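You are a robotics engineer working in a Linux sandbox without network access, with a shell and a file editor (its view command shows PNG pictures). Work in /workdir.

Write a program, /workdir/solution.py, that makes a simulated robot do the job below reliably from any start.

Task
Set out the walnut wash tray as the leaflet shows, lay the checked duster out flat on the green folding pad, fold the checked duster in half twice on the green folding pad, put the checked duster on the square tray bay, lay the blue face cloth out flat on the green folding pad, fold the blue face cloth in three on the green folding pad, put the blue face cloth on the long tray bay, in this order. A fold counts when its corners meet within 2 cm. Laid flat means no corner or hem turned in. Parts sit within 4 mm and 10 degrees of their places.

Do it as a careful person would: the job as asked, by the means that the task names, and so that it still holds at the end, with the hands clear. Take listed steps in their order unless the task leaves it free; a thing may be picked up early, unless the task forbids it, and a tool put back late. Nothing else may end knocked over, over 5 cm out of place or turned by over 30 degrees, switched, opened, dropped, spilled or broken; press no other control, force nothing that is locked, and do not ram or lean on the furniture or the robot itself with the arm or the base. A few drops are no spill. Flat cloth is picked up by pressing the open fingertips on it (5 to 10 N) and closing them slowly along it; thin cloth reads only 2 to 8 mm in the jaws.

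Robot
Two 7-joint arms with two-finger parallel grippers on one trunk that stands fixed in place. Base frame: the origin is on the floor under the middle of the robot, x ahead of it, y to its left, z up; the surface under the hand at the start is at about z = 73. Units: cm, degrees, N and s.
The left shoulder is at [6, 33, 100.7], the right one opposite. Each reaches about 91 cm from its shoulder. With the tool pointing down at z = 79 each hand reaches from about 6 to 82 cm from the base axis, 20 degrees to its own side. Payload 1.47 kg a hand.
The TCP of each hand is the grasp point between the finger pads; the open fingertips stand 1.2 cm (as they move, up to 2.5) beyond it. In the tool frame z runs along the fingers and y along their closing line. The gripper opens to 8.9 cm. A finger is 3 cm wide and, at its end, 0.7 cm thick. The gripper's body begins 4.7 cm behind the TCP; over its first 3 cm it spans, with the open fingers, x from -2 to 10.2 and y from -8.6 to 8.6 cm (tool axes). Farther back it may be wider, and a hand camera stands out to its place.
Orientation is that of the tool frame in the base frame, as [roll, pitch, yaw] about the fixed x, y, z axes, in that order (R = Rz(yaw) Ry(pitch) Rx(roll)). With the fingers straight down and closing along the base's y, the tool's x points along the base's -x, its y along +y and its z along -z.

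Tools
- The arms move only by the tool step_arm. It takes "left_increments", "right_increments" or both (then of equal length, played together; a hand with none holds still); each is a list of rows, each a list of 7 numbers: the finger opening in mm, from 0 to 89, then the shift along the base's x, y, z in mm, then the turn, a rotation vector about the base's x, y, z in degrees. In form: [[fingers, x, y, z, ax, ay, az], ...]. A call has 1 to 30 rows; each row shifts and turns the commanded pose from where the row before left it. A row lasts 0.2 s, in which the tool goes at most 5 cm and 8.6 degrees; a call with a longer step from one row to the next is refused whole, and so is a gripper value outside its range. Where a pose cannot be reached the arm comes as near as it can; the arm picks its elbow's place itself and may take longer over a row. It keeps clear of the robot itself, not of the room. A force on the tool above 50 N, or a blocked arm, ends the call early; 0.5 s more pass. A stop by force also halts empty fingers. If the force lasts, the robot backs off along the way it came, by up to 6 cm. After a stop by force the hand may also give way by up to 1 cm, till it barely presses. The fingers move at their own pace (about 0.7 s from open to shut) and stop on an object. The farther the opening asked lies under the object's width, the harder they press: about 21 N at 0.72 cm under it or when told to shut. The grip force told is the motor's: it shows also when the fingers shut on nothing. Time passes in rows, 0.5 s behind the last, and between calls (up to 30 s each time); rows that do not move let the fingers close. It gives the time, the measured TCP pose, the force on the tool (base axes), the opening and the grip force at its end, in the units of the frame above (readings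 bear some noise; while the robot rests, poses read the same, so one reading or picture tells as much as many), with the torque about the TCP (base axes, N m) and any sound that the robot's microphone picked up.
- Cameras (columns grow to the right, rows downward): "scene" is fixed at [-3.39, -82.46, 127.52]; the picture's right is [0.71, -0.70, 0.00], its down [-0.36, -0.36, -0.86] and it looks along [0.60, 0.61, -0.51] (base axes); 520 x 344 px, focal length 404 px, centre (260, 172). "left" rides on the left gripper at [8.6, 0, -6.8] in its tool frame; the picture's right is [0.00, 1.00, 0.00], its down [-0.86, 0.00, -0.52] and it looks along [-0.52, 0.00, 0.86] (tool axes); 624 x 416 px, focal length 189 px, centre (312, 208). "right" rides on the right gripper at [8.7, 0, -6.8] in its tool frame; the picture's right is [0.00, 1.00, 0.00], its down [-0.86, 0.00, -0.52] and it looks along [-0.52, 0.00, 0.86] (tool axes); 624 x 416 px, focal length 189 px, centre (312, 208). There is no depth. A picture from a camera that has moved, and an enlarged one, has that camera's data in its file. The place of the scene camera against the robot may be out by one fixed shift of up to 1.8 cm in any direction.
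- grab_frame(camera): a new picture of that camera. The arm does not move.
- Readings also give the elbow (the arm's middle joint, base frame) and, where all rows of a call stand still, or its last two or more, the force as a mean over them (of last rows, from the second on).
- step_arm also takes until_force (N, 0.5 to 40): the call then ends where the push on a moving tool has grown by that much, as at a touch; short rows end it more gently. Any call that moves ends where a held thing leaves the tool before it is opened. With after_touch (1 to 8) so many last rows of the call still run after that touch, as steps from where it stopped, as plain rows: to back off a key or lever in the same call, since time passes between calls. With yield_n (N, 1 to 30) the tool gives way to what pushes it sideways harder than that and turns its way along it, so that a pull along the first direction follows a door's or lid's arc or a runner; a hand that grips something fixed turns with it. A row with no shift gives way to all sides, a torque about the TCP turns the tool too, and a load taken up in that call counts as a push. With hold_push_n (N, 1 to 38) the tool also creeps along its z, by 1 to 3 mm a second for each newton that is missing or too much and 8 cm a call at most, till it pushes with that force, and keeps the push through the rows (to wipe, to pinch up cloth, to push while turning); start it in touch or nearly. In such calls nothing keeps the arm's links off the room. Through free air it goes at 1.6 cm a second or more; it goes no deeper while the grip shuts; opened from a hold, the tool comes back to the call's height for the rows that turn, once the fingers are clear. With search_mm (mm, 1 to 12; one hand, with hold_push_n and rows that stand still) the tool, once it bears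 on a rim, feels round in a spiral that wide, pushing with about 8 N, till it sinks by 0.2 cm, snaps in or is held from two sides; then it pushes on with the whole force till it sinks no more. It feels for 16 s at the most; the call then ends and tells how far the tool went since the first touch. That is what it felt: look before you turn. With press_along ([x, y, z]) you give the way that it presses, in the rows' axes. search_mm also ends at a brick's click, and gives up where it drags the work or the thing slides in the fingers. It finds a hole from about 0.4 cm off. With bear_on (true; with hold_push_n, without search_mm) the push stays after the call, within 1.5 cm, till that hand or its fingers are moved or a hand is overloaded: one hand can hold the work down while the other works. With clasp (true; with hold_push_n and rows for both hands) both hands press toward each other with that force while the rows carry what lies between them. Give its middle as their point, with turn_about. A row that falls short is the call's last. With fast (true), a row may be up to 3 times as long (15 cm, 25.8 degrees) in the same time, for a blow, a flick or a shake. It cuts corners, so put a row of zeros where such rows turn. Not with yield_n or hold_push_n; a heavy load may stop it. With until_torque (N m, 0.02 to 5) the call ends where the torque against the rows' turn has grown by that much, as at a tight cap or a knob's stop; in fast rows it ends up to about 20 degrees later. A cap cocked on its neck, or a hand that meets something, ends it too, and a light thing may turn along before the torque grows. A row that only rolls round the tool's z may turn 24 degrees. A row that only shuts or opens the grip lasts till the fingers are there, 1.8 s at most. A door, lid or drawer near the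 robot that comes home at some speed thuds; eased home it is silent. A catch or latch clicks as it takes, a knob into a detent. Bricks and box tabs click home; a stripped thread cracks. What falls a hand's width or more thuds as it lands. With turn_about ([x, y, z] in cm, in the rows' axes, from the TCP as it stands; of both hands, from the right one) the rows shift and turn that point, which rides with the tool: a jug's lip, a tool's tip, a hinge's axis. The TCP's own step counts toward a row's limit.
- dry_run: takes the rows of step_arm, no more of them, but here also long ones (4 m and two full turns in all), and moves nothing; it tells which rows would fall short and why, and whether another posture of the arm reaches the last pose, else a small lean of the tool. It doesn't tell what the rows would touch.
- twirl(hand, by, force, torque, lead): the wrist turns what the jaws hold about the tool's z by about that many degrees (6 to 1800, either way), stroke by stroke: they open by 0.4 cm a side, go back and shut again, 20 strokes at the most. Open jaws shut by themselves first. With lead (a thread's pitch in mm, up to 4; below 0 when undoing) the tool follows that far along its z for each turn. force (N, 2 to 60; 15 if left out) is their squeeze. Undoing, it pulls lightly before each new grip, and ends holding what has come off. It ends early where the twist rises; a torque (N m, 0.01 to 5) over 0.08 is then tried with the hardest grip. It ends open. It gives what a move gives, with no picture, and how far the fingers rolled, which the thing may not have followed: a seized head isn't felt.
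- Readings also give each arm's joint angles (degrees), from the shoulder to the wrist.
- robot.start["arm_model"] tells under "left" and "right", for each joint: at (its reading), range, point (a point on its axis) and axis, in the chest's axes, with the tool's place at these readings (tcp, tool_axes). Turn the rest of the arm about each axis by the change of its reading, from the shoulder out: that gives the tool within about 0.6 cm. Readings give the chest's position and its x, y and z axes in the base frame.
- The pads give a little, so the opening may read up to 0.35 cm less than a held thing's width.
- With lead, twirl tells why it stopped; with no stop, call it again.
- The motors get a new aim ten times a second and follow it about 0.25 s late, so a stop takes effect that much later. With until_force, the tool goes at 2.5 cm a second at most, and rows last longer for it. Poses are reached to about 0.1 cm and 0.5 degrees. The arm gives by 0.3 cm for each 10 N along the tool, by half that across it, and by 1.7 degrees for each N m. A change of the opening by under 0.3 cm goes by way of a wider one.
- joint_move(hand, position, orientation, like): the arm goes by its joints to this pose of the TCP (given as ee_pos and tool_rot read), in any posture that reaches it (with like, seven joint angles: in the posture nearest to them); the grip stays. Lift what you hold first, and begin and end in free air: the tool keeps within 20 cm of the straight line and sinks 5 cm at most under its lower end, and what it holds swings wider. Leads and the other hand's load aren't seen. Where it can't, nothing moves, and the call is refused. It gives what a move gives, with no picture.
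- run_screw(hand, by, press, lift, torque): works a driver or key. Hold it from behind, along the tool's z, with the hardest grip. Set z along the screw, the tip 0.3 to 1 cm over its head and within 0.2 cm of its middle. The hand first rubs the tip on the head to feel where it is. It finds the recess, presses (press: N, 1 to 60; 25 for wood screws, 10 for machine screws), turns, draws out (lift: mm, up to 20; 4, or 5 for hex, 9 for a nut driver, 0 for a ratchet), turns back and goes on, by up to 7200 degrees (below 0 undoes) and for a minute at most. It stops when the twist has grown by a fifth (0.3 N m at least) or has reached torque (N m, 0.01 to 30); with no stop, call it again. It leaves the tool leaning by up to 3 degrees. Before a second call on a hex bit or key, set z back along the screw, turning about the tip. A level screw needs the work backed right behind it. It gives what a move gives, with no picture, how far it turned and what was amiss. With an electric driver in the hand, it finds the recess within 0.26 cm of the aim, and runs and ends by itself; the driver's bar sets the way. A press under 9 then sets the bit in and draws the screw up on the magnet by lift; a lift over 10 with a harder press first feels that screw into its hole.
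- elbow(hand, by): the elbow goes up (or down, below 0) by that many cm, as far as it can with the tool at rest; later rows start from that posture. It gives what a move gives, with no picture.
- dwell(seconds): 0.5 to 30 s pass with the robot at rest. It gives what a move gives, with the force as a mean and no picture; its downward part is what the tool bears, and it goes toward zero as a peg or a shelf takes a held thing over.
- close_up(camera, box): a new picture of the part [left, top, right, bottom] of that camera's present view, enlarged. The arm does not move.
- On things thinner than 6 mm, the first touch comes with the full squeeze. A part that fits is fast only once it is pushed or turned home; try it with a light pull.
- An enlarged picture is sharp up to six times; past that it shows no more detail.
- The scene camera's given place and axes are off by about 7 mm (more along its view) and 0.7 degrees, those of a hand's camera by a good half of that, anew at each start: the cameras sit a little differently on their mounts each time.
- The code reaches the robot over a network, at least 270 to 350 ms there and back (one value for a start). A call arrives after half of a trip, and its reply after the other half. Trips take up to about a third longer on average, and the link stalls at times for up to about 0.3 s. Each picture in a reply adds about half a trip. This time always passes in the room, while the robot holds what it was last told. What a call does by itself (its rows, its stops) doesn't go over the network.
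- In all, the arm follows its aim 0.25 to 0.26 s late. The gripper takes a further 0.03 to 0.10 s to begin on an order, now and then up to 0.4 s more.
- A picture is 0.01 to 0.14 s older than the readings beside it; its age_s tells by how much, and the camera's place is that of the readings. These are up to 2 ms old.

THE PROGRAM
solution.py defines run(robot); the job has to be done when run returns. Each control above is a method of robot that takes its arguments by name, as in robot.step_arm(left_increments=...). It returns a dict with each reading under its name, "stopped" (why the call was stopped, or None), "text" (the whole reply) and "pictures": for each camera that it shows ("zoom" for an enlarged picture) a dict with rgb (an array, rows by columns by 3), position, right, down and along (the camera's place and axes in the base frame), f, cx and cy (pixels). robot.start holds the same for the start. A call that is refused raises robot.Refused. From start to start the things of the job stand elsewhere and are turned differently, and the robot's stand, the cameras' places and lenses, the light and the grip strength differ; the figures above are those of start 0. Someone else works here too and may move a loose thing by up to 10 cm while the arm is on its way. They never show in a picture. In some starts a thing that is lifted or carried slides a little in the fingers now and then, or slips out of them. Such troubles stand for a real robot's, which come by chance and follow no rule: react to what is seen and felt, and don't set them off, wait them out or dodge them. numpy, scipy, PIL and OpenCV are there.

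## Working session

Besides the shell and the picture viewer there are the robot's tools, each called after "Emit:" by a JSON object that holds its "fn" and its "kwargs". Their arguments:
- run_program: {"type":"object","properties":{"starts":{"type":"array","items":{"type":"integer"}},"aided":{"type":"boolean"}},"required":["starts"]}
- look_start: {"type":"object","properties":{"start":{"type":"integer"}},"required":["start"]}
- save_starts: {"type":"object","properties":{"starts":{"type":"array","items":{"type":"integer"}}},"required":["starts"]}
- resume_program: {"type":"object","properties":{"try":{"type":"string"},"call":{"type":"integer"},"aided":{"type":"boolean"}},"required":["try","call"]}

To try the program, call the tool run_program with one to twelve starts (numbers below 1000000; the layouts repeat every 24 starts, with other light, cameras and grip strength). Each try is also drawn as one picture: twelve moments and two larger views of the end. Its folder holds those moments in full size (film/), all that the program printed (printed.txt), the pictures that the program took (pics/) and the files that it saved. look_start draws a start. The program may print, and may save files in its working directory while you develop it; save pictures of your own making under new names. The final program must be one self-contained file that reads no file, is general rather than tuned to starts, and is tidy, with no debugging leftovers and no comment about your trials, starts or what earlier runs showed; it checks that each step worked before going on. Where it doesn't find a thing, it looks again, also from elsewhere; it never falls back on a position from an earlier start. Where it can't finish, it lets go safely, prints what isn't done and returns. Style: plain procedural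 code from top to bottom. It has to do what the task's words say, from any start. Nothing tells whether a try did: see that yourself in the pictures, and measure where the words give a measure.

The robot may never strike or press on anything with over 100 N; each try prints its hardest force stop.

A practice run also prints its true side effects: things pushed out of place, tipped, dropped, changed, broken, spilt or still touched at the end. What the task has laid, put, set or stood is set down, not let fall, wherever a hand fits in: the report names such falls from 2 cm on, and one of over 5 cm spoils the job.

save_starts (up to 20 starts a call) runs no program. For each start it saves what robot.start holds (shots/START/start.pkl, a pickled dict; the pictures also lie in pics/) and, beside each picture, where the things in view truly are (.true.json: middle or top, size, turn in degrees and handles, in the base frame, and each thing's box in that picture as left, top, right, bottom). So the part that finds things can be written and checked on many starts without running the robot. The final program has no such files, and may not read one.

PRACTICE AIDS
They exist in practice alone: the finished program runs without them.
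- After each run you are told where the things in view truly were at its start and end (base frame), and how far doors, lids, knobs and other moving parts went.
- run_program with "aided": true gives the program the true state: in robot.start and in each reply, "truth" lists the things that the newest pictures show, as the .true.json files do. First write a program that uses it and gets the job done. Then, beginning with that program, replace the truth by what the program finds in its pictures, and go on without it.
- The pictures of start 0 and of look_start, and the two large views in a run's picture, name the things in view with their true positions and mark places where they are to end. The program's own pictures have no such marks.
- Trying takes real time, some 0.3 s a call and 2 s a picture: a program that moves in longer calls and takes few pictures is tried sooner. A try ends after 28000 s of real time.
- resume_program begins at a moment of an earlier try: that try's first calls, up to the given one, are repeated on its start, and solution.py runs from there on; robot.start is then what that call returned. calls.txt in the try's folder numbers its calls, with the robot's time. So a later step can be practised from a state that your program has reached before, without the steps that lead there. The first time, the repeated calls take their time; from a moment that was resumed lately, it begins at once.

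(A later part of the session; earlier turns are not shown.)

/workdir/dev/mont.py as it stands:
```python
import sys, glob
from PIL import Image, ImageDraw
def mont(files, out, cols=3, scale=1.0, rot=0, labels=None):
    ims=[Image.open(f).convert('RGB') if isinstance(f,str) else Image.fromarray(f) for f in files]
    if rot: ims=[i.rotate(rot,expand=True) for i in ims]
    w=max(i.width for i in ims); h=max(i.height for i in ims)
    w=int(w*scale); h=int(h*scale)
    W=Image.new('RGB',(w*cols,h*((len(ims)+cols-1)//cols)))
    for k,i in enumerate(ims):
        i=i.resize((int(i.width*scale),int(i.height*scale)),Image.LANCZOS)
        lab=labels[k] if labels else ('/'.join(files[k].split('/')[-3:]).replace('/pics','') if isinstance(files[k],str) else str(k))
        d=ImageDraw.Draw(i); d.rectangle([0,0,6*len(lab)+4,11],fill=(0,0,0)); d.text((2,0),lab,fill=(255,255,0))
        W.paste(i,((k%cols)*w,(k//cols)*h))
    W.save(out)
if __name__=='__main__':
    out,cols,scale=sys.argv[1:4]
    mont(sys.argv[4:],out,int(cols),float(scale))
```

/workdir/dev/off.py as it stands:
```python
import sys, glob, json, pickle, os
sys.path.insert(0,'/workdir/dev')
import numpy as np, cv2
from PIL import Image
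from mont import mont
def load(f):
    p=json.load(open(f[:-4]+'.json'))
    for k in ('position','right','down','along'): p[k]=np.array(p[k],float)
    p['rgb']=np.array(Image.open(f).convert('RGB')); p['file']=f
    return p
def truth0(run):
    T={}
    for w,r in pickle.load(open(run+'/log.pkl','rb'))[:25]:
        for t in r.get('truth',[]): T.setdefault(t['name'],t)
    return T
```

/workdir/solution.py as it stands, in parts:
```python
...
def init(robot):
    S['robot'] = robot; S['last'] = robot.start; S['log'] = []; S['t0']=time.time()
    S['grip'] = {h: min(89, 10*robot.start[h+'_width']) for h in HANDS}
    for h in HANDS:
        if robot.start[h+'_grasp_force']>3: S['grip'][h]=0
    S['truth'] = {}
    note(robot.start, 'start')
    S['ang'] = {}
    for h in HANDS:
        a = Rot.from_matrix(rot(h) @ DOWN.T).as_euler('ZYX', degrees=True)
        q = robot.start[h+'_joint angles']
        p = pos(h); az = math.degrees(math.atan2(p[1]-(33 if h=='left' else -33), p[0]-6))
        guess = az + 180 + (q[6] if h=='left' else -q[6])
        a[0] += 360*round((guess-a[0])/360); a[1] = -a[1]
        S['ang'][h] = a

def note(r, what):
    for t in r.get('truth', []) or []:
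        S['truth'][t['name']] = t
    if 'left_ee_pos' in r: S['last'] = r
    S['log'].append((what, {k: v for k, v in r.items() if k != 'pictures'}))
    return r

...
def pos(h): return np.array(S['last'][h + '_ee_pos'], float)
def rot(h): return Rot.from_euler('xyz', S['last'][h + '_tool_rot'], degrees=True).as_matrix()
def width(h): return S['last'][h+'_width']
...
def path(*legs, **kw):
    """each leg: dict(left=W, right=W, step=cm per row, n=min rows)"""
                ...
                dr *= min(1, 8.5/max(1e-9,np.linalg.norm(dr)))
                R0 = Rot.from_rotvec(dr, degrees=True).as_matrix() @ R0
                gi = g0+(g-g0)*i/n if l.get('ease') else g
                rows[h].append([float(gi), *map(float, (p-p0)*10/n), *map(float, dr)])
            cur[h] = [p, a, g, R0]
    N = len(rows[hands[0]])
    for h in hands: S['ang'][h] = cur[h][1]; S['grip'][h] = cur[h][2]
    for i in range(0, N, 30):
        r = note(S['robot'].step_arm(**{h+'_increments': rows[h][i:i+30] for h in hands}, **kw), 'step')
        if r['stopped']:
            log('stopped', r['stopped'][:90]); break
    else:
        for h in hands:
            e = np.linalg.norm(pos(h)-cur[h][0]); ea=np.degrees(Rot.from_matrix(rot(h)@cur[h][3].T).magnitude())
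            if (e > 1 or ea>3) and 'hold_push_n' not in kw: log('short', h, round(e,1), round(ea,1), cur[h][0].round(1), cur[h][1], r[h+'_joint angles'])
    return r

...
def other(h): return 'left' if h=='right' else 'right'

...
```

```bash
cd /workdir; mkdir -p src; cat > src/a_base.py <<'E'
import math
import re
import time, pickle  # DEV

import cv2
import numpy as np
from scipy.ndimage import gaussian_filter1d, map_coordinates
from scipy.optimize import least_squares
from scipy.spatial.transform import Rotation

# Lengths are in cm, angles in degrees, jaw openings in mm.
HANDS = ('left', 'right')
SIDE = {'left': 1, 'right': -1}
OTHER = {'left': 'right', 'right': 'left'}
OUTWARD = {'left': 270, 'right': 90}        # yaw at which a hand's camera is on its outer side
FINGERS_DOWN = np.diag([-1.0, 1.0, -1.0])
CAMERA_PLACE = np.array([8.6, 0.0, -6.8])   # in the tool frame
TIP = 2.5                                   # the fingertips stand this far beyond the TCP
TABLE_Z = 73.0
PAD_Z = 73.3
PAD_HALF = 17.0
PAD_COLOUR = np.array([72.0, 88.0, 80.0])   # every picture is balanced so that the pad has this colour
UP = np.array([0.0, 0.0, 1.0])

state = {}


class Trouble(Exception):
    """A step did not work."""


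def log(*a):  # DEV
    open('log.txt', 'a').write(f"{state['reading']['clock']:.0f}s #{state['npic']} " + ' '.join(str(np.round(x, 2).tolist()) if isinstance(x, (np.ndarray, float)) else str(x) for x in a) + '\n')  # DEV
def tell(tag):  # DEV
    r = state['reading']; log(f"[{tag}] rt={time.time()-state['t0']:.0f} L{r['left_ee_pos']} w{r['left_width']} R{r['right_ee_pos']} w{r['right_width']}")  # DEV
# ---------------------------------------------------------------- geometry

def unit(v):
    return np.asarray(v, float) / max(np.linalg.norm(v), 1e-9)


def norm(v):
    return float(np.linalg.norm(v))


def cross(a, b):
    return a[..., 0] * b[..., 1] - a[..., 1] * b[..., 0]


def left_of(v):
    return np.array([-v[1], v[0]])


def heading(v):
    return math.degrees(math.atan2(v[1], v[0]))


def direction(angle):
    return np.array([math.cos(math.radians(angle)), math.sin(math.radians(angle))])


def at(xy, z):
    return np.array([xy[0], xy[1], z], float)


def nearest_turn(angle, to, period):
    return to + (angle - to + period / 2) % period - period / 2


# ---------------------------------------------------------------- moving the arms
# An attitude is (yaw, lean x, lean y): the tool is turned by the yaw, which is counted on
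# through the wrist's range, and its fingertips are then swung towards the lean's direction.

def tool_axes(attitude):
    lean = Rotation.from_rotvec([attitude[2], -attitude[1], 0], degrees=True)
    return (lean * Rotation.from_euler('z', attitude[0], degrees=True)).as_matrix() @ FINGERS_DOWN


def keep(reply):
    if 'left_ee_pos' in reply:
        state['reading'] = reply
    state['replies'].append({k: v for k, v in reply.items() if k != 'pictures'})  # DEV
    state['npic'] += len(reply.get('pictures') or {})  # DEV
    return reply


def place(hand):
    return np.array(state['reading'][hand + '_ee_pos'], float)


def axes(hand):
    return Rotation.from_euler('xyz', state['reading'][hand + '_tool_rot'], degrees=True).as_matrix()


def jaws(hand):
    return state['reading'][hand + '_width']


def bearing(hand, point):
    return heading(np.asarray(point)[:2] - state['shoulder'][hand][:2])


def attitude_of(hand):
    """The measured attitude, with the yaw that the wrist's last joint tells."""
    fingers = axes(hand)[:, 2]
    lean = unit(fingers[:2]) * math.degrees(math.acos(np.clip(-fingers[2], -1, 1)))
    turned = Rotation.from_rotvec([-lean[1], lean[0], 0], degrees=True).as_matrix() @ axes(hand) @ FINGERS_DOWN
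    wrist = bearing(hand, place(hand)) + 180 + SIDE[hand] * state['reading'][hand + '_joint angles'][6]
    return np.array([nearest_turn(heading(turned[:, 0]), wrist, 360), *lean])


def begin(robot):
    state.clear()
    state.update(robot=robot, reading=robot.start)
    state.update(t0=time.time(), replies=[], npic=0); keep(robot.start)  # DEV
    model, chest = robot.start['arm_model'], np.array(robot.start['chest position'])
    state['shoulder'] = {hand: chest + model[hand]['point'][0] for hand in HANDS}
    state['attitude'] = {hand: attitude_of(hand) for hand in HANDS}
    state['grip'] = {hand: 89 for hand in HANDS}
    state['mount'] = {hand: np.zeros(7) for hand in HANDS}
    state['gain'] = {hand: np.ones(3) for hand in HANDS}


def in_reach(hand, point, attitude):
    """Whether the wrist is near enough to the shoulder."""
    fingers = tool_axes(attitude)[:, 2]
    wrist = np.asarray(point) - 24.7 * fingers - state['shoulder'][hand]
    along = wrist @ fingers
    return math.hypot(along, norm(wrist - along * fingers) - 7.6) < 62.5


def leaned_to_reach(hand, point, attitude):
    """The attitude, leaned away from the shoulder as far as the point needs."""
    away = np.r_[0, direction(bearing(hand, point))]
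    for lean in range(0, 80, 2):
        if in_reach(hand, point, attitude + lean * away):
            return attitude + lean * away
    return attitude


def goal(point=None, yaw=None, lean=None, grip=None):
    """Where a hand is to go; what is left out stays as it is."""
    return point, yaw, lean, grip


def waypoints(legs, hands):
    """One pose and opening for each row. A leg maps hands to goals, and may give
    'step' (cm a row), 'rows' (the least number) and 'ease' (the jaws move along with the rows)."""
    now = {h: np.r_[place(h), state['attitude'][h], state['grip'][h]] for h in hands}
    points = []
    for leg in legs:
        ends, count = {}, leg.get('rows', 1)
        for h in hands:
            end = now[h].copy()
            for part, value in zip((slice(0, 3), 3, slice(4, 6), 6), leg.get(h, goal())):
                if value is not None:
                    end[part] = value
            end[3:6] = leaned_to_reach(h, end[:3], end[3:6])
            turn = norm(end[3:6] - now[h][3:6])
            count = max(count, math.ceil(norm(end[:3] - now[h][:3]) / leg.get('step', 4.5)), math.ceil(turn / 8))
            ends[h] = end
        for i in range(1, count + 1):
            points.append({h: now[h] + (ends[h] - now[h]) * i / count for h in hands})
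            if not leg.get('ease'):
                for h in hands:
                    points[-1][h][6] = ends[h][6]
        now = ends
    return points


def increments(points, hands):
    """The rows that lead through the waypoints, and the waypoint that each row belongs to."""
    now = {h: (place(h), axes(h)) for h in hands}
    rows, owners = {h: [] for h in hands}, []
    for i, point in enumerate(points):
        steps = {}
        for h in hands:
            after = point[h][:3], tool_axes(point[h][3:6])
            turn = Rotation.from_matrix(after[1] @ now[h][1].T).as_rotvec(degrees=True)
            steps[h], now[h] = np.r_[10 * (after[0] - now[h][0]), turn], after
        parts = max(1, *(math.ceil(max(norm(s[:3]) / 49.5, norm(s[3:]) / 8.55)) for s in steps.values()))
        for h in hands:
            rows[h] += [[float(np.clip(point[h][6], 0, 89)), *(steps[h] / parts).tolist()]] * parts
        owners += [i] * parts
    return {h + '_increments': rows[h][:30] for h in hands}, owners[:31]


def move(*legs, **options):
    """Runs the legs. Returns True if a touch that was asked for ended them."""
    hands = [h for h in HANDS if any(h in leg for leg in legs)]
    points = waypoints(legs, hands)
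    while points:
        rows, owners = increments(points, hands)
        reply = keep(state['robot'].step_arm(**rows, **options))
        early = re.search(r'row (\d+)', reply['text'])
        done = min(int(early.group(1)) if early else 30, len(owners))
        last = points[owners[done - 1]]
        for h in hands:
            state['attitude'][h], state['grip'][h] = last[h][3:6], last[h][6]
        stopped = reply['stopped']
        if early: log('early', reply['text'].split('\n')[-1][:110])  # DEV
        if stopped and 'as was asked' in stopped:
            return True
        if stopped and 'left the tool' not in stopped:
            for h in hands:
                state['attitude'][h] = attitude_of(h)
            raise Trouble('a hand met something')
        points = points[owners[done - 1] + 1:] if early or done == len(owners) else points[owners[done]:]
    if 'hold_push_n' not in options:
        for h in hands:
            off = Rotation.from_matrix(axes(h) @ tool_axes(last[h][3:6]).T).magnitude()
            if norm(place(h) - last[h][:3]) > 2 or math.degrees(off) > 8:
                state['attitude'][h] = attitude_of(h)
                log('short', h, last[h], place(h), state['attitude'][h], state['reading'][h + '_joint angles'])  # DEV
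                raise Trouble('the %s hand did not get there' % h)
    return False


def tidy_posture(hand):
    """Brings the elbow up over the line from shoulder to hand, if the arm can."""
    side, angle = SIDE[hand], bearing(hand, place(hand))
    joints = state['reading'][hand + '_joint angles']
    if abs(joints[2]) < 40:
        return
    like = [-side * angle, 0, 0, 120, 0, 60, side * (state['attitude'][hand][0] - angle - 180)]
    try:
        keep(state['robot'].joint_move(hand=hand, position=place(hand).tolist(), like=[float(a) for a in like],
                                       orientation=list(state['reading'][hand + '_tool_rot'])))
    except state['robot'].Refused:
        return
    state['attitude'][hand] = attitude_of(hand)


def yaw_to_close_along(hand, point, closing, prefer):
    """The yaw, within the wrist's range, at which the jaws close along that direction."""
    middle = bearing(hand, point) + 180
    yaw = nearest_turn(heading(closing) + 90, prefer, 180)
    return yaw - 180 * np.sign(yaw - middle) if abs(yaw - middle) > 168 else yaw


def park(hand):
    """A goal that keeps the hand high up and to its own side of the pad."""
    pad = state['pad']
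    return goal([min(pad[0] - 5, 40), pad[1] + 33 * SIDE[hand], 104], OUTWARD[hand], (0, 0), 89)


# ---------------------------------------------------------------- cameras

def project(pic, points):
    d = np.asarray(points, float) - pic['position']
    depth = d @ pic['along']
    return np.stack([pic['cx'] + pic['f'] * (d @ pic['right']) / depth,
                     pic['cy'] + pic['f'] * (d @ pic['down']) / depth], -1)


def rays(pic, pixels):
    pixels = np.asarray(pixels, float)
    return pic['along'] + ((pixels[..., :1] - pic['cx']) * pic['right']
                           + (pixels[..., 1:] - pic['cy']) * pic['down']) / pic['f']


def on_plane(pic, pixels, z):
    d = rays(pic, pixels)
    return (pic['position'] + d * (z - pic['position'][2]) / d[..., 2:])[..., :2]


def triangulate(pics, pixels):
    a, b = np.zeros((3, 3)), np.zeros(3)
    for pic, pixel in zip(pics, pixels):
        d = unit(rays(pic, pixel))
        across = np.eye(3) - np.outer(d, d)
        a += across
        b += across @ pic['position']
    return np.linalg.solve(a, b)


def remounted(pic, mount):
    """The picture with its camera shifted, turned and refocused by the mount's seven errors."""
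    frame = np.stack([pic['right'], pic['down'], pic['along']], 1)
    right, down, along = (frame @ Rotation.from_rotvec(mount[3:6], degrees=True).as_matrix()).T
    return dict(pic, position=pic['position'] + frame @ mount[:3], right=right, down=down, along=along,
                f=pic['f'] * (1 + mount[6] / 100))


def develop(hand, pic):
    pic = dict(pic, **{key: np.array(pic[key], float) for key in ('position', 'right', 'down', 'along')})
    pic['rgb'] = (np.asarray(pic['rgb']) * state['gain'][hand]).astype(np.float32)
    return remounted(pic, state['mount'][hand])


def picture(hand):
    return develop(hand, keep(state['robot'].grab_frame(camera=hand))['pictures'][hand])


def close_up(hand, point, half):
    """An enlarged picture that takes in so many cm above and below the point."""
    frame = axes(hand)
    view = dict(position=place(hand) + frame @ CAMERA_PLACE, right=frame[:, 1], down=frame @ [-0.856, 0, -0.517],
                along=frame @ [-0.517, 0, 0.856], f=189.3, cx=312, cy=208)
    rows = min(half * view['f'] / ((np.asarray(point) - view['position']) @ view['along']), 207)
    size = np.array([1.5 * rows, rows])
    middle = np.clip(project(view, point), size, [624, 416] - size)
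    box = [int(v) for v in np.r_[middle - size, middle + size]]
    return develop(hand, keep(state['robot'].close_up(camera=hand, box=box))['pictures']['zoom'])


def viewpoint(point, height, yaw, tip=20):
    """A goal with the camera straight over the point; tip swings the fingers towards the camera's side."""
    lean = -tip * direction(yaw)
    return goal(np.asarray(point) + height * UP - tool_axes([yaw, *lean]) @ CAMERA_PLACE, yaw, lean, 89)


def sample(pic, image, points):
    """The image's values where the points appear; not a number outside the picture."""
    pixels = project(pic, points) - 0.5
    return map_coordinates(image, [pixels[..., 1], pixels[..., 0]], order=1, cval=np.nan)


def hues(pic, blur=0.8):
    """How much redder and how much bluer than green each pixel is (logarithms), and its green."""
    rgb = cv2.GaussianBlur(pic['rgb'], (0, 0), blur) + 2
    return np.log(rgb[..., 0] / rgb[..., 1]), np.log(rgb[..., 2] / rgb[..., 1]), rgb[..., 1]


def patches(mask, least):
    """The connected parts of the mask that have so many pixels, largest first."""
    count, labels, stats, _ = cv2.connectedComponentsWithStats(mask.astype(np.uint8))
    order = 1 + np.argsort(-stats[1:, cv2.CC_STAT_AREA])
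    return [labels == i for i in order if stats[i, cv2.CC_STAT_AREA] >= least]


def border(mask):
    lines = cv2.findContours(mask.astype(np.uint8), cv2.RETR_EXTERNAL, cv2.CHAIN_APPROX_NONE)[0]
    return max(lines, key=len)[:, 0] + 0.5


def all_pixels(pic):
    rows, columns = pic['rgb'].shape[:2]
    return np.stack(np.meshgrid(np.arange(columns), np.arange(rows)), -1) + 0.5


# ---------------------------------------------------------------- the pad, and the cameras' mounts

def rough_pad(pic):
    """Middle and turn of the dark green square in the picture, or None."""
    red, blue, green = hues(pic, 1.5)
    bright = (green > np.percentile(green, 70)) & (pic['rgb'].max(2) < 250)
    if not bright.any():
        return None
    red, blue, green = red - np.median(red[bright]), blue - np.median(blue[bright]), green / np.median(green[bright])
    for patch in patches((abs(red + 0.27) < 0.13) & (abs(blue - 0.05) < 0.1) & (green > 0.2) & (green < 0.7), 1500):
        middle, size, turn = cv2.minAreaRect(on_plane(pic, border(patch), PAD_Z).astype(np.float32))
        if max(abs(size[0] - 2 * PAD_HALF), abs(size[1] - 2 * PAD_HALF)) < 4:
            return np.array([*middle, nearest_turn(turn, 0, 90)])
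    return None


def pad_edges(pad):
    """Points along the pad's four edges, and their outward normals."""
    normals = np.repeat([direction(pad[2] + 90 * k) for k in range(4)], 40, 0)
    along = np.tile(np.linspace(-16, 16, 40), 4)[:, None]
    return pad[:2] + PAD_HALF * normals + along * normals[:, ::-1] * [-1, 1], normals


def pad_edge_pixels(pic, pad, reach):
    """Where the pad gives way to the table near each edge point, and at which points this is seen."""
    points, normals = pad_edges(pad)
    lines = points[:, None] + normals[:, None] * np.arange(-reach, reach, 0.04)[:, None]
    lines = np.dstack([lines, np.full(lines.shape[:2], PAD_Z)])
    red, green = sample(pic, pic['rgb'][..., 0], lines), sample(pic, pic['rgb'][..., 1], lines)
    inside, outside = red[:, :3].mean(1), red[:, -3:].mean(1)
    seen = np.nonzero((green[:, :3].mean(1) > 1.1 * inside) & (inside > 25) & (outside > 1.8 * inside)
                      & (green[:, -3:].mean(1) > 0.8 * outside))[0]
    half, red, pixels = (inside + outside)[seen] / 2, red[seen], project(pic, lines[seen])
    row, i = np.arange(len(seen)), np.argmax(red > half[:, None], 1).clip(1)
    part = ((half - red[row, i - 1]) / np.maximum(red[row, i] - red[row, i - 1], 1e-3)).clip(0, 1)
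    return pixels[row, i - 1] + (pixels[row, i] - pixels[row, i - 1]) * part[:, None], seen


def fit_mount(pics, pad):
    """The mount errors and the pad's place that best explain the pad's edges in the pictures."""
    fit = np.r_[np.zeros(7), pad, PAD_Z]
    for reach in (1.8, 0.9, 0.7):
        found = [pad_edge_pixels(remounted(pic, fit[:7]), fit[7:10], reach) for pic in pics]

        def misfit(x):
            points, normals = pad_edges(x[7:10])
            gaps = [((on_plane(remounted(pic, x[:7]), pixels, x[10]) - points[seen]) * normals[seen]).sum(1)
                    for pic, (pixels, seen) in zip(pics, found)]
            return np.r_[np.concatenate(gaps) / 0.03, x[:6] / 0.5, x[6] / 2, (x[10] - PAD_Z) / 0.1]

        result = least_squares(misfit, fit, loss='soft_l1')
        fit = result.x
    log('mount', fit, [len(s) for _, s in found], float(np.median(abs(result.fun)) * 0.03))  # DEV
    if min(len(seen) for _, seen in found) < 40 or np.median(abs(result.fun)) > 3:
        raise Trouble('the edges of the pad are not clear')
    return fit[:7], fit[7:10]


def find_pad(hand):
    """Looks down on the table from several places until the pad shows."""
    for x, y in ((42, 0), (42, 15), (42, -15), (32, 0), (52, 0)):
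        move({hand: viewpoint([x, y, PAD_Z], 38, OUTWARD[hand], 15)})
        pad = rough_pad(picture(hand))
        if pad is not None:
            return pad
    raise Trouble('the green pad was not found')


def calibrate(hand):
    """Balances the hand camera's colours on the pad, and finds its mount errors from three views of it."""
    pad, side, pics = state['pad'], SIDE[hand], []
    for shift, height, yaw, tip in (((0, 3 * side), 36, OUTWARD[hand], 15), ((8, 0), 25, 180, -5),
                                    ((0, -3 * side), 32, 360 - OUTWARD[hand], 30)):
        move({hand: viewpoint(at(pad[:2] + shift, PAD_Z), height, yaw, tip)})
        pics.append(picture(hand))
    grid = np.array([at(pad[:2] + [x, y], PAD_Z) for x in range(-10, 11, 2) for y in range(-10, 11, 2)])
    gain = PAD_COLOUR / [np.nanmedian(sample(pics[0], pics[0]['rgb'][..., k], grid)) for k in range(3)]
    pics = [dict(pic, rgb=(pic['rgb'] * gain).astype(np.float32)) for pic in pics]
    state['mount'][hand], state['pad'] = fit_mount(pics, pad)
    state['gain'][hand] = gain


def get_ready():
    """Finds the pad and calibrates both hand cameras on it."""
    move({h: goal([38, 38 * SIDE[h], 104], lean=(0, 0), grip=89) for h in HANDS})
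    move({h: goal(yaw=OUTWARD[h]) for h in HANDS})
    for hand in HANDS:
        tidy_posture(hand)
    state['pad'] = find_pad('left')
    for hand in HANDS:
        calibrate(hand)
        move({hand: park(hand)})


E
cat > src/c_cloth.py <<'E'
# ---------------------------------------------------------------- seeing cloth

DUSTER, FACE_CLOTH = 'checked duster', 'blue face cloth'
CLOTH_SIZE = {DUSTER: 28.0, FACE_CLOTH: 25.5}
CLOTH_Z = PAD_Z + 0.2


def cloth_mask(pic, cloth, blur=0.8):
    red, blue, green = hues(pic, blur)
    if cloth == DUSTER:
        mask = (red > 0.12) & (blue > 0.0) & (red > blue)
    else:
        mask = (blue > 0.1) & (red < -0.1) & (red > -0.4 - 2 * blue)
    mask &= pic['rgb'].max(2) > 35
    found = patches(cv2.morphologyEx(mask.astype(np.uint8), cv2.MORPH_CLOSE, np.ones((5, 5), np.uint8)), 150)
    return found[0] if found else None


def outline(pic, cloth, z=CLOTH_Z):
    """The cloth's outline on the table, anticlockwise with a point every millimetre, or None."""
    mask = cloth_mask(pic, cloth)
    if mask is None:
        return None
    line = gaussian_filter1d(on_plane(pic, border(mask), z), 1.0, axis=0, mode='wrap')
    if cross(line, np.roll(line, -1, 0)).sum() < 0:
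        line = line[::-1]
    line = np.vstack([line, line[:1]])
    run = np.r_[0, np.cumsum(np.linalg.norm(np.diff(line, axis=0), axis=1))]
    return np.stack([np.interp(np.arange(0, run[-1], 0.1), run, line[:, k]) for k in range(2)], 1)


def area(line):
    return cross(line, np.roll(line, -1, 0)).sum() / 2


def straight_line(points):
    """A point on the best line through the points, its direction, and their scatter about it."""
    middle = points.mean(0)
    _, spread, ways = np.linalg.svd(points - middle, full_matrices=False)
    return middle, ways[0], spread[1] / math.sqrt(len(points))


def corners(line):
    """The outline's convex corners, each with a 'flaw' that is small for a true corner of the cloth."""
    count, found = len(line), []
    before, after = line - np.roll(line, 15, 0), np.roll(line, -15, 0) - line
    turn = np.degrees(np.arctan2(cross(before, after), (before * after).sum(1)))
    for i in np.nonzero(turn > 45)[0]:
        if turn[i] < turn[(i + np.arange(-15, 16)) % count].max():
            continue
        (m0, back, r0), (m1, on, r1) = [straight_line(line[(i + way * np.arange(5, 35)) % count]) for way in (-1, 1)]
        back, on = back * np.sign(back @ (m0 - line[i])), on * np.sign(on @ (m1 - line[i]))
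        if abs(cross(back, on)) < 0.3:
            continue
        point = m0 + back * cross(m1 - m0, on) / cross(back, on)
        angle = math.degrees(math.acos(back @ on))
        flaw = abs(angle - 90) / 20 + max(r0, r1) / 0.12 + norm(point - line[i]) / 0.6
        found.append(dict(index=i, point=point, back=back, on=on, angle=angle, flaw=flaw))
    return found


def quadrangle(line):
    """The four corners, anticlockwise, in which the outline's straightened sides meet."""
    box = cv2.boxPoints(cv2.minAreaRect(line.astype(np.float32))).astype(float)
    if area(box) < 0:
        box = box[::-1]
    ends = [int(np.argmin(np.linalg.norm(line - corner, axis=1))) for corner in box]
    sides = []
    for first, last in zip(ends, np.roll(ends, -1)):
        count = (last - first) % len(line)
        if count < 20:
            return box
        sides.append(straight_line(line[(first + np.arange(count // 10, count - count // 10)) % len(line)]))
    points = []
    for (m0, d0, _), (m1, d1, _) in zip(sides[-1:] + sides[:-1], sides):
        if abs(cross(d0, d1)) < 0.5:
            return box
        points.append(m0 + d0 * cross(m1 - m0, d1) / cross(d0, d1))
    return np.array(points)


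def side_lengths(quad):
    return np.linalg.norm(np.roll(quad, -1, 0) - quad, axis=1)


def corner_gaps(line, quad):
    return np.array([np.linalg.norm(line - corner, axis=1).min() for corner in quad])


def look_at_pad(cloth):
    """Both hands draw back, and the left camera takes the cloth's outline from over the pad."""
    middle = at(state['pad'], PAD_Z)
    move({'left': viewpoint(middle - [2, 0, 0], 38, 180), 'right': park('right')})
    line = outline(close_up('left', middle, 21), cloth)
    if line is not None:  # DEV
        q = quadrangle(line); log('LOOK area', round(area(line)), 'sides', side_lengths(q).round(1), 'gaps', corner_gaps(line, q).round(1), 'mid', (q.mean(0) - middle[:2]).round(1), 'K', [(*(k['point'] - middle[:2]).round().astype(int).tolist(), round(k['angle']), round(float(k['flaw']), 1)) for k in corners(line)])  # DEV
    return line


# ---------------------------------------------------------------- handling cloth

def holds_cloth(hand):
    return jaws(hand) > 0.07


def pinch(grips, opening, force=7):
    """Presses the open fingertips on the cloth and closes them along it. grips maps hands to (place, yaw)."""
    move({h: goal(at(xy, PAD_Z + TIP + 7), yaw, (0, 0), opening) for h, (xy, yaw) in grips.items()},
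         {h: goal(at(xy, PAD_Z + TIP + 0.7)) for h, (xy, _) in grips.items()})
    move({**{h: goal() for h in grips}, 'rows': 3}, {**{h: goal(grip=0) for h in grips}, 'rows': 5, 'ease': True},
         {'rows': 1}, hold_push_n=force)
    tell('pinched')  # DEV


def hanging_place():
    return np.array([min(state['pad'][0] - 3, 42), state['pad'][1], 122.0])


def inward(hand, lean):
    return 0, -SIDE[hand] * lean


def pick_up_heap(cloth, line):
    """The left hand takes the heap near its outermost lobe and holds it up over the pad."""
    reach = np.linalg.norm(line - line.mean(0), axis=1) - 100 * (line[:, 0] < state['pad'][0] - PAD_HALF)
    lobe = line[np.argmax(reach)]
    way = unit(line[np.linalg.norm(line - lobe, axis=1) < 6].mean(0) - lobe)
    spot = lobe + 4 * way
    pinch({'left': (spot, yaw_to_close_along('left', spot, left_of(way), 225))}, 60)
    move({'left': goal(at(spot, 100))}, {'left': goal(hanging_place(), OUTWARD['left'], inward('left', 35))})
    if not holds_cloth('left'):
        raise Trouble('the cloth was not picked up')


def lowest_pixel(pic, cloth):
    mask = cloth_mask(pic, cloth)
    if mask is None:
        raise Trouble('the hanging cloth is not seen')
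    pixels = all_pixels(pic)[mask]
    ray = rays(pic, pixels)
    slope = ray[:, 2] / np.abs(ray[:, 1])
    return pixels[slope < slope.min() + 1.5 / pic['f']].mean(0)


def take_lowest_point(hand, cloth):
    """The hand takes the lowest point of the cloth that hangs from the other. Returns the hanging length."""
    side, top = SIDE[hand], place(OTHER[hand])
    attitude = OUTWARD[hand], inward(hand, 70)
    move({hand: goal([top[0], top[1] + 22 * side, 98], *attitude, 89)})
    pic = picture(hand)
    ray = rays(pic, lowest_pixel(pic, cloth))
    height = max(pic['position'][2] + ray[2] * (top[1] - pic['position'][1]) / ray[1] + 5.5, 89)
    pics = []
    for shift in (-7, 7):
        move({hand: goal([top[0] + shift, top[1] + 15 * side, height])})
        pics.append(picture(hand))
    tip = triangulate(pics, [lowest_pixel(pic, cloth) for pic in pics])
    log('tip', tip, 'len', norm(tip - top))  # DEV
    if norm((tip - top)[:2]) > 16 or not 12 < top[2] - tip[2] < 42:
        raise Trouble('the lowest point of the cloth is not clear')
    fingers = axes(hand)[:, 2]
    spot = tip + 1.6 * UP - 0.3 * fingers
    move({hand: goal(spot - 8 * fingers, grip=80)}, {hand: goal(spot), 'step': 3}, {hand: goal(grip=0), 'rows': 5})
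    tell('took')  # DEV
    return norm(tip - top)


def hand_over(hand):
    """The hand that holds the low end goes up, while the other comes down and lets go."""
    giver, start, top = OTHER[hand], place(hand), hanging_place()
    span, legs = 0.85 * norm(start - place(giver)), []
    for part, angle in ((0.5, 55), (1, 110)):
        point = start + (top - start) * part
        apart = span * np.array([0, SIDE[giver] * math.sin(math.radians(angle)), math.cos(math.radians(angle))])
        legs.append({hand: goal(point, lean=inward(hand, 70 - 35 * part)), 'step': 4,
                     giver: goal(point + apart, lean=inward(giver, 35))})
    move(*legs)
    move({giver: goal(grip=70), 'rows': 3}, {giver: goal(place(giver) + [0, 6 * SIDE[giver], 2])})


def take_opposite_corners(cloth, holder):
    """The hands take the lowest point in turn, until the cloth hangs at the length of its diagonal."""
    hand, taken = OTHER[holder], 0
    for _ in range(6):
        if not holds_cloth(OTHER[hand]):
            raise Trouble('the cloth slipped')
        length = take_lowest_point(hand, cloth)
        if not holds_cloth(hand):
            move({hand: goal(grip=89), 'rows': 3}, {hand: goal(place(hand) + [0, 9 * SIDE[hand], 2])})
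            continue
        taken += 1
        if (taken > 1 and length > 1.05 * CLOTH_SIZE[cloth]) or taken == 4:
            return
        hand_over(hand)
        hand = OTHER[hand]
    raise Trouble('no corner was caught')


def abreast(middle, z, span, way, lean=(0, 0), splay=0):
    """Goals for both hands side by side, the left hand in the given direction from the right."""
    return {h: goal(at(middle + SIDE[h] * span / 2 * way, z), OUTWARD[h] + heading(way) - 90,
                    np.asarray(lean) - SIDE[h] * splay * way) for h in HANDS}


def draw_down(pose, end, ahead, drop, drag=4):
    """Legs that lay hanging cloth down by drawing it along. pose(place, z) gives the hands' goals."""
    start = end - (drop + drag) * ahead
    return [pose(start, PAD_Z + drop + 5), {**pose(start + drag * ahead, PAD_Z + drop), 'step': 2.5},
            {**pose(end - 2 * ahead, PAD_Z + TIP + 2.5), 'step': 3}]


def let_go(hands, opening=45):
    move({**{h: goal(grip=opening) for h in hands}, 'rows': 4, 'ease': True},
         {h: goal(place(h) + 8 * UP) for h in hands})


def take_neighbouring_corner(cloth):
    """Lays the cloth as a triangle from its diagonal; the right hand goes over to the apex."""
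    pad, size, across = state['pad'][:2], CLOTH_SIZE[cloth], np.array([0.0, 1.0])
    low = min(HANDS, key=lambda h: place(h)[2])
    span, side = norm(place('left') - place('right')) + 1, SIDE[low]
    middle = at(pad + [4, 0], 105)
    move({low: goal(middle + span * np.array([0, 0.33 * side, -0.3]), lean=inward(low, 50)),
          OTHER[low]: goal(middle - span * np.array([0, 0.33 * side, -0.3]), lean=inward(OTHER[low], 30))},
         *draw_down(lambda xy, z: abreast(xy, z, span, across, splay=20), pad - [12, 0], np.array([-1, 0]), 0.66 * size),
         {**abreast(pad - [12, 0], PAD_Z + TIP + 0.5, span, across, splay=20), 'step': 2})
    move({'right': goal(grip=40), 'rows': 3}, {'right': goal(place('right') + [0, -3, 8])},
         {'right': viewpoint(at(pad - [0, 6], PAD_Z), 32, OUTWARD['right'], 15)})
    line = outline(close_up('right', at(pad, PAD_Z), 20), cloth)
    found = [] if line is None else corners(line)
    log('apex', [(*(k['point'] - pad).round().astype(int).tolist(), round(k['angle']), round(float(k['flaw']), 1), round(norm(k['point'] - place('left')[:2]))) for k in found])  # DEV
    found = [k for k in found if norm(k['point'] - place('left')[:2]) > 0.6 * size]
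    if not found or not holds_cloth('left'):
        raise Trouble('no corner shows')
    apex = max(found, key=lambda k: k['point'][0] - 2 * k['flaw'])
    spot = apex['point'] + 2.0 * apex['on'] + 2.2 * apex['back']
    pinch({'right': (spot, yaw_to_close_along('right', spot, apex['back'], 90))}, 45)
    span = norm(place('left') - place('right'))
    move({h: goal(place(h) + 10 * UP) for h in HANDS}, abreast(pad + [5, 0], 106, span, across))
    if not all(holds_cloth(h) for h in HANDS):
        raise Trouble('a corner slipped')
    move({**{h: goal(place(h) + [0, 3 * SIDE[h], 0]) for h in HANDS}, 'rows': 10}, until_force=2.5)
    tell('taut')  # DEV
    span = norm(place('left') - place('right')) - 0.7
    end = pad - [size / 2 - 2, 0]
    move(*draw_down(lambda xy, z: abreast(xy, z, span, across), end, np.array([-1, 0]), size - 2, 3),
         {**abreast(end, PAD_Z + TIP + 0.5, span, across), 'step': 2})
    let_go(HANDS)


def best_hem(cloth, line, facing):
    """Two corners that end a whole hem (the right-hand one first), and the hem's outward normal."""
    size, found, best = CLOTH_SIZE[cloth], [k for k in corners(line) if k['flaw'] < 3.5], None
    for first in found:
        for second in found:
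            hem = second['point'] - first['point']
            if not 0.85 * size < norm(hem) < 1.08 * size or abs(unit(hem)[1]) < 0.7:
                continue
            between = line[np.arange(first['index'], first['index'] + (second['index'] - first['index']) % len(line)) % len(line)]
            bow, normal = np.abs(cross(between - first['point'], unit(hem))).max(), -left_of(unit(hem))
            flaw = first['flaw'] + second['flaw'] + bow + abs(norm(hem) - size) - 3 * facing * normal[0]
            if bow < 3 and (best is None or flaw < best[0]):
                best = flaw, sorted([first['point'], second['point']], key=lambda p: p[1]), normal
    return best and best[1:]


def put_down_anyhow():
    """Lowers whatever cloth the hands hold onto the pad and lets go."""
    holders = [h for h in HANDS if state['grip'][h] < 5 and holds_cloth(h)]
    free = [h for h in HANDS if h not in holders]
    if free:
        move({**{h: goal(grip=89) for h in free}, 'rows': 3}, {h: goal(at(place(h), max(place(h)[2], 90))) for h in free},
             {h: park(h) for h in free})
    if holders:
        pad, span = state['pad'][:2], 16 * (len(holders) - 1)
        legs = [abreast(pad + [6, 0], 100, span, np.array([0.0, 1.0])), abreast(pad - [6, 0], 79, span, np.array([0.0, 1.0]))]
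        move(*[{h: leg[h] for h in holders} for leg in legs])
        let_go(holders, 60)


E
cat > src/x_exp1.py <<'E'
LAY={0: [44.28, 13.46, 100.36, 39.15, -24.67, 106.24], 1: [42.33, 18.68, 101.1, 35.23, -60.4, 101.43], 2: [43.9, 34.62, 105.88, 40.7, -53.02, 106.68], 3: [36.87, 13.17, 107.6, 33.26, -62.38, 98.76], 4: [43.78, 15.01, 105.75, 40.8, -21.86, 107.69], 5: [47.48, 15.26, 97.05, 35.02, -60.63, 101.34], 6: [43.8, 14.95, 99.72, 45.74, -28.57, 103.9], 7: [41.11, 21.31, 105.96, 46.68, -64.76, 99.88], 8: [47.51, 27.54, 101.84, 46.99, -64.39, 105.39], 9: [49.18, 11.56, 97.78, 33.22, -62.4, 101.9], 10: [39.55, 24.02, 104.21, 54.38, -8.93, 99.73], 11: [39.86, 23.5, 103.84, 44.79, -11.66, 104.46], 12: [56.92, 31.8, 99.68, 61.31, -19.17, 97.56], 13: [49.37, 20.31, 97.17, 35.26, -60.37, 105.53], 14: [41.62, 20.23, 104.04, 44.39, -67.52, 103.49], 15: [44.69, 38.35, 101.82, 50.25, -59.56, 100.51], 16: [49.24, 33.67, 97.41, 45.59, -8.03, 102.76], 17: [42.21, 19.03, 101.82, 47.09, -28.04, 102.4], 18: [48.66, 21.99, 97.19, 47.34, -63.94, 100.98], 19: [47.95, 32.76, 102.8, 38.91, -55.88, 104.99], 20: [45.0, 10.72, 98.35, 43.37, -28.65, 102.9], 21: [42.51, 18.3, 106.47, 35.38, -60.23, 101.67], 22: [38.8, 25.25, 105.68, 59.81, -21.16, 97.55], 23: [47.71, 23.99, 97.42, 49.21, -22.22, 98.74]}
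def layout():
    v=np.array(state['robot'].start['left_ee_pos']+state['robot'].start['right_ee_pos']); return min(LAY,key=lambda k:np.linalg.norm(v-LAY[k]))
def peek(hands=('left',)):
    for h in hands: close_up(h, place(h)+2*axes(h)[:,2], 4.5)
Y=np.array([0.,1.])
VAR={'A':(45,2.7),'B':(45,1.2),'C':(30,0.8),'D':(40,1.7)}
def relay(cloth, ends, normal, v):
    pad,size=state['pad'][:2],CLOTH_SIZE[cloth]
    opening,inset=VAR[v]; way=unit(ends[1]-ends[0]); side_in=2.6 if v=='D' else 1.8
    G={h:e-inset*normal-SIDE[h]*side_in*way for h,e in zip(('right','left'),ends)}
    span=norm(G['left']-G['right']); off={h:(-90*SIDE[h] if v=='D' else 0) for h in HANDS}
    pinch({h:(G[h],OUTWARD[h]+heading(way)-90+off[h]) for h in HANDS},opening)
    ahead=np.array([np.sign(normal[0]),0.])
    def pose(xy,z,sp=span): return {h:goal(at(xy+SIDE[h]*sp/2*Y,z),OUTWARD[h]+off[h],(0,0)) for h in HANDS}
    move({h:goal(place(h)+4*UP-at(2*normal,0)) for h in HANDS}); peek(); tell('lift '+v)
    if not all(holds_cloth(h) for h in HANDS): raise Trouble('pinch failed '+v)
    hold={'A':4.5,'B':2.2,'C':1.6,'D':2}[v]
    end=pad+ahead*(size/2-hold)
    move(pose(pad,PAD_Z+size+3),*draw_down(pose,end+ahead*(3 if v=='A' else 1),ahead,size-hold+2))
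    if not all(holds_cloth(h) for h in HANDS): raise Trouble('slipped '+v)
    if v=='A': move({**pose(end+2*ahead,PAD_Z+TIP+2),'step':1.5},{**pose(end,PAD_Z+TIP+0.5),'step':1})
    elif v=='D': move({**pose(end,PAD_Z+TIP+2),'step':1.5},{**pose(end,PAD_Z+TIP+0.5,span-3),'step':1})
    else: move({**pose(end,PAD_Z+TIP+0.4),'step':1})
    peek()
    if v in 'AD':
        sh={h:(2.3*ahead if v=='A' else SIDE[h]*1.5*Y) for h in HANDS}
        move({**{h:goal() for h in HANDS},'rows':2},{**{h:goal(place(h)+at(sh[h],0),grip=opening) for h in HANDS},'rows':6,'ease':True},hold_push_n=4)
    else:
        move({**{h:goal(place(h)+at(ahead*1.5,0),grip=opening) for h in HANDS},'rows':6,'ease':True})
    peek()
    move({h:goal(place(h)+8*UP) for h in HANDS})
    return -ahead[0]

def frame(line):
    q=quadrangle(line); k=int(np.argmin(q[:,0]+q[:,1])); return np.roll(q,-k,0)   # near right, far right, far left, near left

def lift_fold(cloth,q,part,whole):
    pad,size=state['pad'][:2],CLOTH_SIZE[cloth]
    r=q[0]+(q[1]-q[0])*part; l=q[3]+(q[2]-q[3])*part; way=unit(l-r); ahead=-left_of(way)
    G={'left':l-1.8*way,'right':r+1.8*way}; span=norm(G['left']-G['right']); mid=(l+r)/2
    pinch({h:(G[h],OUTWARD[h]+heading(way)-90) for h in HANDS},40)
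    length=size*part
    move({**abreast(mid,PAD_Z+length+2.5,span,way),'step':2}); peek(); picture('left'); tell('lifted')
    if whole:
        end=pad+[length/2-2,0]; ahead=np.array([1.,0]); way=Y
        move(*draw_down(lambda xy,z:abreast(xy,z,span,way),end,ahead,length+0.5,3))
    else:
        end=mid+ahead*(2*length-1.5)
        move({**abreast(mid+ahead*(length-1),PAD_Z+length+1.5,span,way),'step':2},{**abreast(end-2*ahead,PAD_Z+TIP+3,span,way,-15*ahead),'step':2})
    move({**abreast(end,PAD_Z+TIP+0.3,span,way,-45*ahead),'step':1}); peek()
    move({**{h:goal(grip=22) for h in HANDS},'rows':4,'ease':True},{**{h:goal(place(h)+at(3*ahead,3)) for h in HANDS},'step':1.5}); peek()
    move({h:goal(place(h)+6*UP) for h in HANDS})

def over_fold(cloth,q,far,travel,v):
    opening,inset=VAR[v]
    r,l=(q[1],q[2]) if far else (q[0],q[3]); way=unit(l-r); ahead=left_of(way)*(1 if far else -1)
    G={'left':l-1.8*way+inset*ahead,'right':r+1.8*way+inset*ahead}; span=norm(G['left']-G['right']); mid=(l+r)/2
    pinch({h:(G[h],OUTWARD[h]+heading(way)-90) for h in HANDS},opening)
    legs=[]
    R=travel/2
    for a in (30,60,90,120,150,180):
        t=math.radians(a); lean=-ahead*55*max(0,a-60)/120
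        tip=at(mid+ahead*(R-(R-1.5)*math.cos(t)),PAD_Z+0.9+0.8*(R-1.5)*math.sin(t))
        p=tip-2.0*tool_axes([0,*lean])[:,2]+0.5*UP
        legs.append({**abreast(p[:2],p[2],span,way,lean),'step':2})
    move(*legs[:3]); peek(); move(*legs[3:]); peek(); tell('over')
    move({**{h:goal(grip=22) for h in HANDS},'rows':4,'ease':True},{**{h:goal(place(h)+at(3*ahead,2.5)) for h in HANDS},'step':1.5}); peek()
    move({h:goal(place(h)+6*UP) for h in HANDS})

def second_fold(q,opening,force):
    pad=state['pad'][:2]; mid=q.mean(0); way=unit(q[2]+q[3]-q[0]-q[1]); h='left'
    pinch({h:(mid,yaw_to_close_along(h,mid,way,180))},opening,force)
    move({h:goal(at(mid,PAD_Z+17)),'step':2}); peek(); close_up('right',at(mid,82),12); tell('lifted2')
    end=pad+5*Y
    move(*draw_down(lambda xy,z:{h:goal(at(xy,z),180,(0,0))},end,Y,14.5,3),{h:goal(at(end,PAD_Z+TIP+0.6),180,-45*Y),'step':1}); peek()
    move({h:goal(grip=28),'rows':4,'ease':True},{h:goal(place(h)+at(3*Y,3)),'step':1.5},{h:goal(place(h)+at(3*Y,9))})

def run(robot):
    begin(robot)
    n=layout(); cloth=DUSTER if n%2==0 else FACE_CLOTH; size=CLOTH_SIZE[cloth]
    try:
        get_ready(); tell('ready')
        pad=state['pad'][:2]
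        move({'left':viewpoint(at(pad+[2,24],PAD_Z),38,180)})
        line=outline(picture('left'),cloth,74)
        facing=0; passes=0; flat=False
        for attempt in range(8):
            try:
                hem=best_hem(cloth,line,facing) if attempt and area(line)>0.55*size**2 else None
                if hem:
                    v='ABCD'[(n//2+passes)%4]; passes+=1; log('RELAY',v)
                    facing=relay(cloth,*hem,v)
                else:
                    log('HEAP'); pick_up_heap(cloth,line); take_opposite_corners(cloth,'left'); take_neighbouring_corner(cloth); facing=1
            except Trouble as e:
                log('TROUBLE',e); put_down_anyhow()
            line=look_at_pad(cloth)
            q=quadrangle(line)
            flat=side_lengths(q).min()>size-1.5 and corner_gaps(line,q).max()<1.0
            if (passes>=2 and flat) or passes>=4 or state['reading']['clock']>400: break
        if area(line)>0.85*size**2:
            m=(n//2)%3; log('FOLD',m)
            if cloth==DUSTER:
                if m<2: lift_fold(cloth,frame(line),0.5,True)
                else: over_fold(cloth,frame(line),True,size,'BC'[n//6%2])
                line=look_at_pad(cloth)
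                second_fold(frame(line),(45,70)[n//2%2],9); look_at_pad(cloth)
            elif m==0:
                lift_fold(cloth,frame(line),1/3,False); look_at_pad(cloth)
            else:
                over_fold(cloth,frame(line),True,size*2/3,'BC'[m-1]); line=look_at_pad(cloth)
                over_fold(cloth,frame(line),False,size*2/3,'BC'[m-1]); look_at_pad(cloth)
    except Exception as e:
        import traceback; log(traceback.format_exc()[-400:])
    tell('end'); pickle.dump(state['replies'],open('log.pkl','wb'))
E
cat src/a_base.py src/c_cloth.py src/x_exp1.py > solution.py; python3 - <<'E'
import sys; sys.path.insert(0,'/workdir/dev'); sys.path.insert(0,'/workdir')
import os; os.chdir('/tmp')
from off import *
import solution as s
s.state.update(reading={'clock':0},npic=0)
ims=[]
for run in sorted(glob.glob('/workdir/runs/008*')):
    if not os.path.exists(run+'/log.pkl'): continue
    P=np.array(truth0(run)['green folding pad']['top'])
    for h in ('left','right'):
        pics=[load(f) for f in sorted(glob.glob(run+f'/pics/*_{h}.png'))[1:4]]
        for p in pics: p['rgb']=p['rgb'].astype(np.float32)
        pad=s.rough_pad(pics[0])
        grid = np.array([s.at(pad[:2] + [x, y], 73.3) for x in range(-10, 11, 2) for y in range(-10, 11, 2)])
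        gain = s.PAD_COLOUR / [np.nanmedian(s.sample(pics[0], pics[0]['rgb'][..., k], grid)) for k in range(3)]
        pics=[dict(p,rgb=(p['rgb']*gain).astype(np.float32)) for p in pics]
        m,pd=s.fit_mount(pics,pad)
        print(run[-7:],h,(pad-[*P[:2],0]).round(2),(pd-[*P[:2],0]).round(2),m.round(2))
        if h=='left':
            for f in sorted(glob.glob(run+'/pics/*_right.png'))[7:8]+sorted(glob.glob(run+'/pics/*_zoom.png'))[-1:]:
                p=load(f); p['rgb']=(p['rgb']*gain).astype(np.float32); im=p['rgb'].clip(0,255).astype(np.uint8)
                for c,col in ((s.DUSTER,(0,255,0)),(s.FACE_CLOTH,(255,255,0))):
                    mk=s.cloth_mask(p,c)
                    if mk is not None: cv2.polylines(im,[s.border(mk).astype(np.int32)],True,col,1)
                ims.append(im)
mont(ims[:12],'/workdir/dev/m.png',4,0.6)
E
```

```text
start10 left [0.25 0.71 0.08] [-0.03  0.03 -0.03] [-0.22  0.33  0.05 -0.38  0.01 -0.03 -0.29]
start10 right [ 0.01 -0.05 -0.24] [-0.05  0.14  0.11] [-0.13  0.23 -0.34  0.08  0.32 -0.25 -0.3 ]
start11 left [ 0.05  0.26 -0.13] [ 0.04 -0.04 -0.02] [ 0.03  0.06 -0.53 -0.37  0.03 -0.19 -0.44]
start11 right [ 0.03 -0.25 -0.19] [ 0.2  -0.05 -0.  ] [-0.18  0.27  0.7   0.37  0.04 -0.15 -1.04]
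start12 left [0.61 0.12 0.26] [ 0.12  0.01 -0.05] [-0.4   0.11  0.72  0.28 -0.16  0.28 -0.19]
start12 right [ 0.54 -0.17 -0.06] [ 0.22 -0.01  0.  ] [ 0.25 -0.04  0.8  -0.04  0.05  0.07 -0.83]
start13 left [ 0.18 -0.03  0.11] [-0.02  0.03  0.08] [-0.19 -0.24  0.33 -0.09  0.06 -0.08 -0.4 ]
start13 right [ 0.66 -0.09  0.46] [0.06 0.09 0.09] [ 0.45  0.1   0.02 -0.06  0.12  0.39 -0.34]
start14 left [-0.07 -0.08  0.35] [0.02 0.05 0.05] [ 0.08 -0.24  0.68  0.15 -0.03  0.19  0.02]
start14 right [ 0.33 -0.28  0.33] [ 0.13 -0.09  0.02] [ 0.    0.16 -0.53 -0.09  0.14  0.42 -0.68]
_start8 left [0.02 0.02 0.14] [ 0.07 -0.   -0.05] [ 0.13 -0.17  0.39  0.03 -0.18  0.27 -0.88]
_start8 right [-0.36 -0.62 -0.07] [ 0.08 -0.13 -0.  ] [-0.04  0.14  0.38 -0.33 -0.4  -0.37 -0.8 ]
_start9 left [-0.13 -0.44  0.16] [-0.03  0.03  0.18] [ 0.03 -0.13  0.32  0.58  0.11  0.03  0.03]
_start9 right [-0.27 -0.46  0.22] [-0.12  0.06  0.21] [-0.01  0.15  0.38 -0.23 -0.08 -0.2  -0.36]
```

View /workdir/dev/m.png

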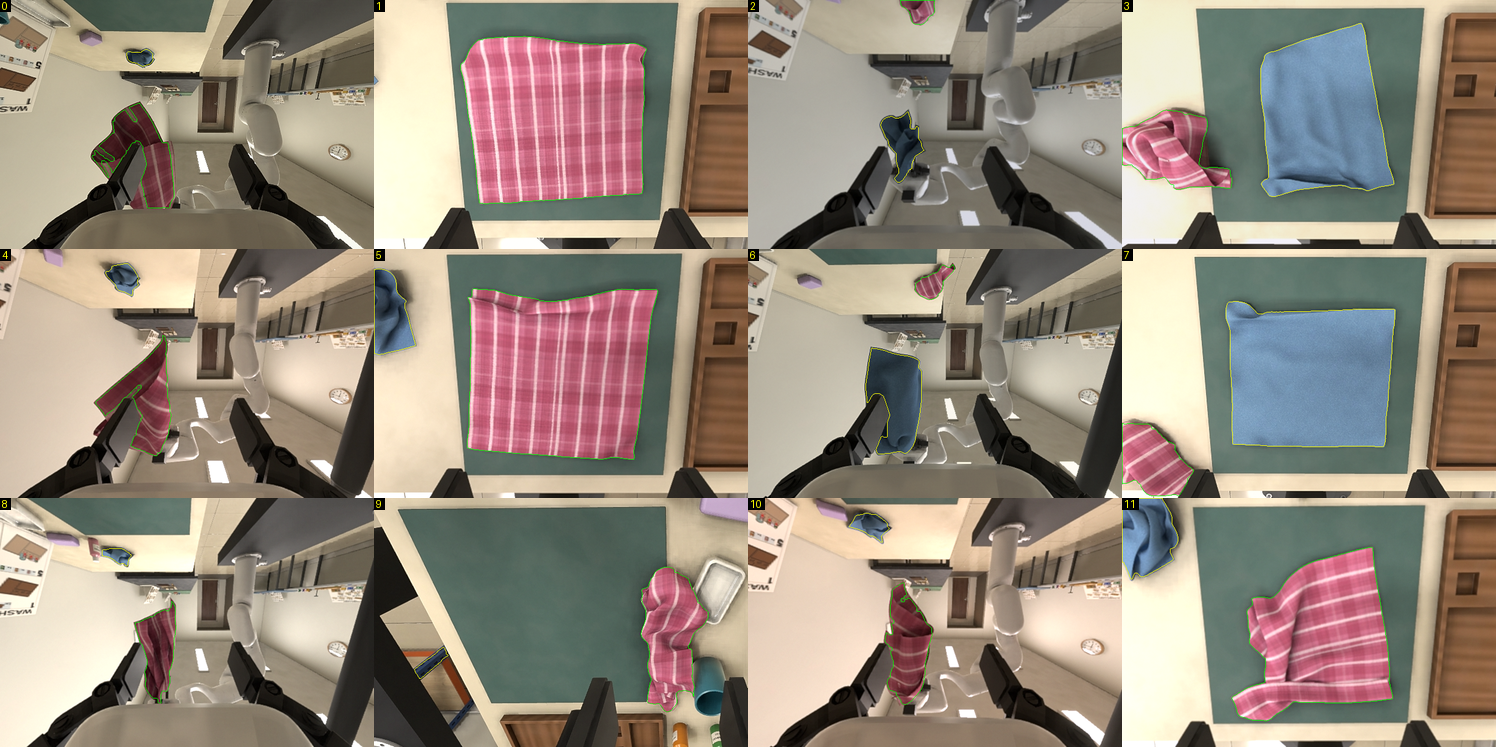

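```bash
cd /workdir; sed -i 's/mask = (red > 0.12) \& (blue > 0.0) \& (red > blue)/mask = (red > 0.12) \& (blue > 0.02 - 0.25 * red) \& (red > blue)/' src/c_cloth.py; cat src/a_base.py src/c_cloth.py src/x_exp1.py > solution.py; grep -n "0.25 \* red" solution.py
```

```text
446:        mask = (red > 0.12) & (blue > 0.02 - 0.25 * red) & (red > blue)
```

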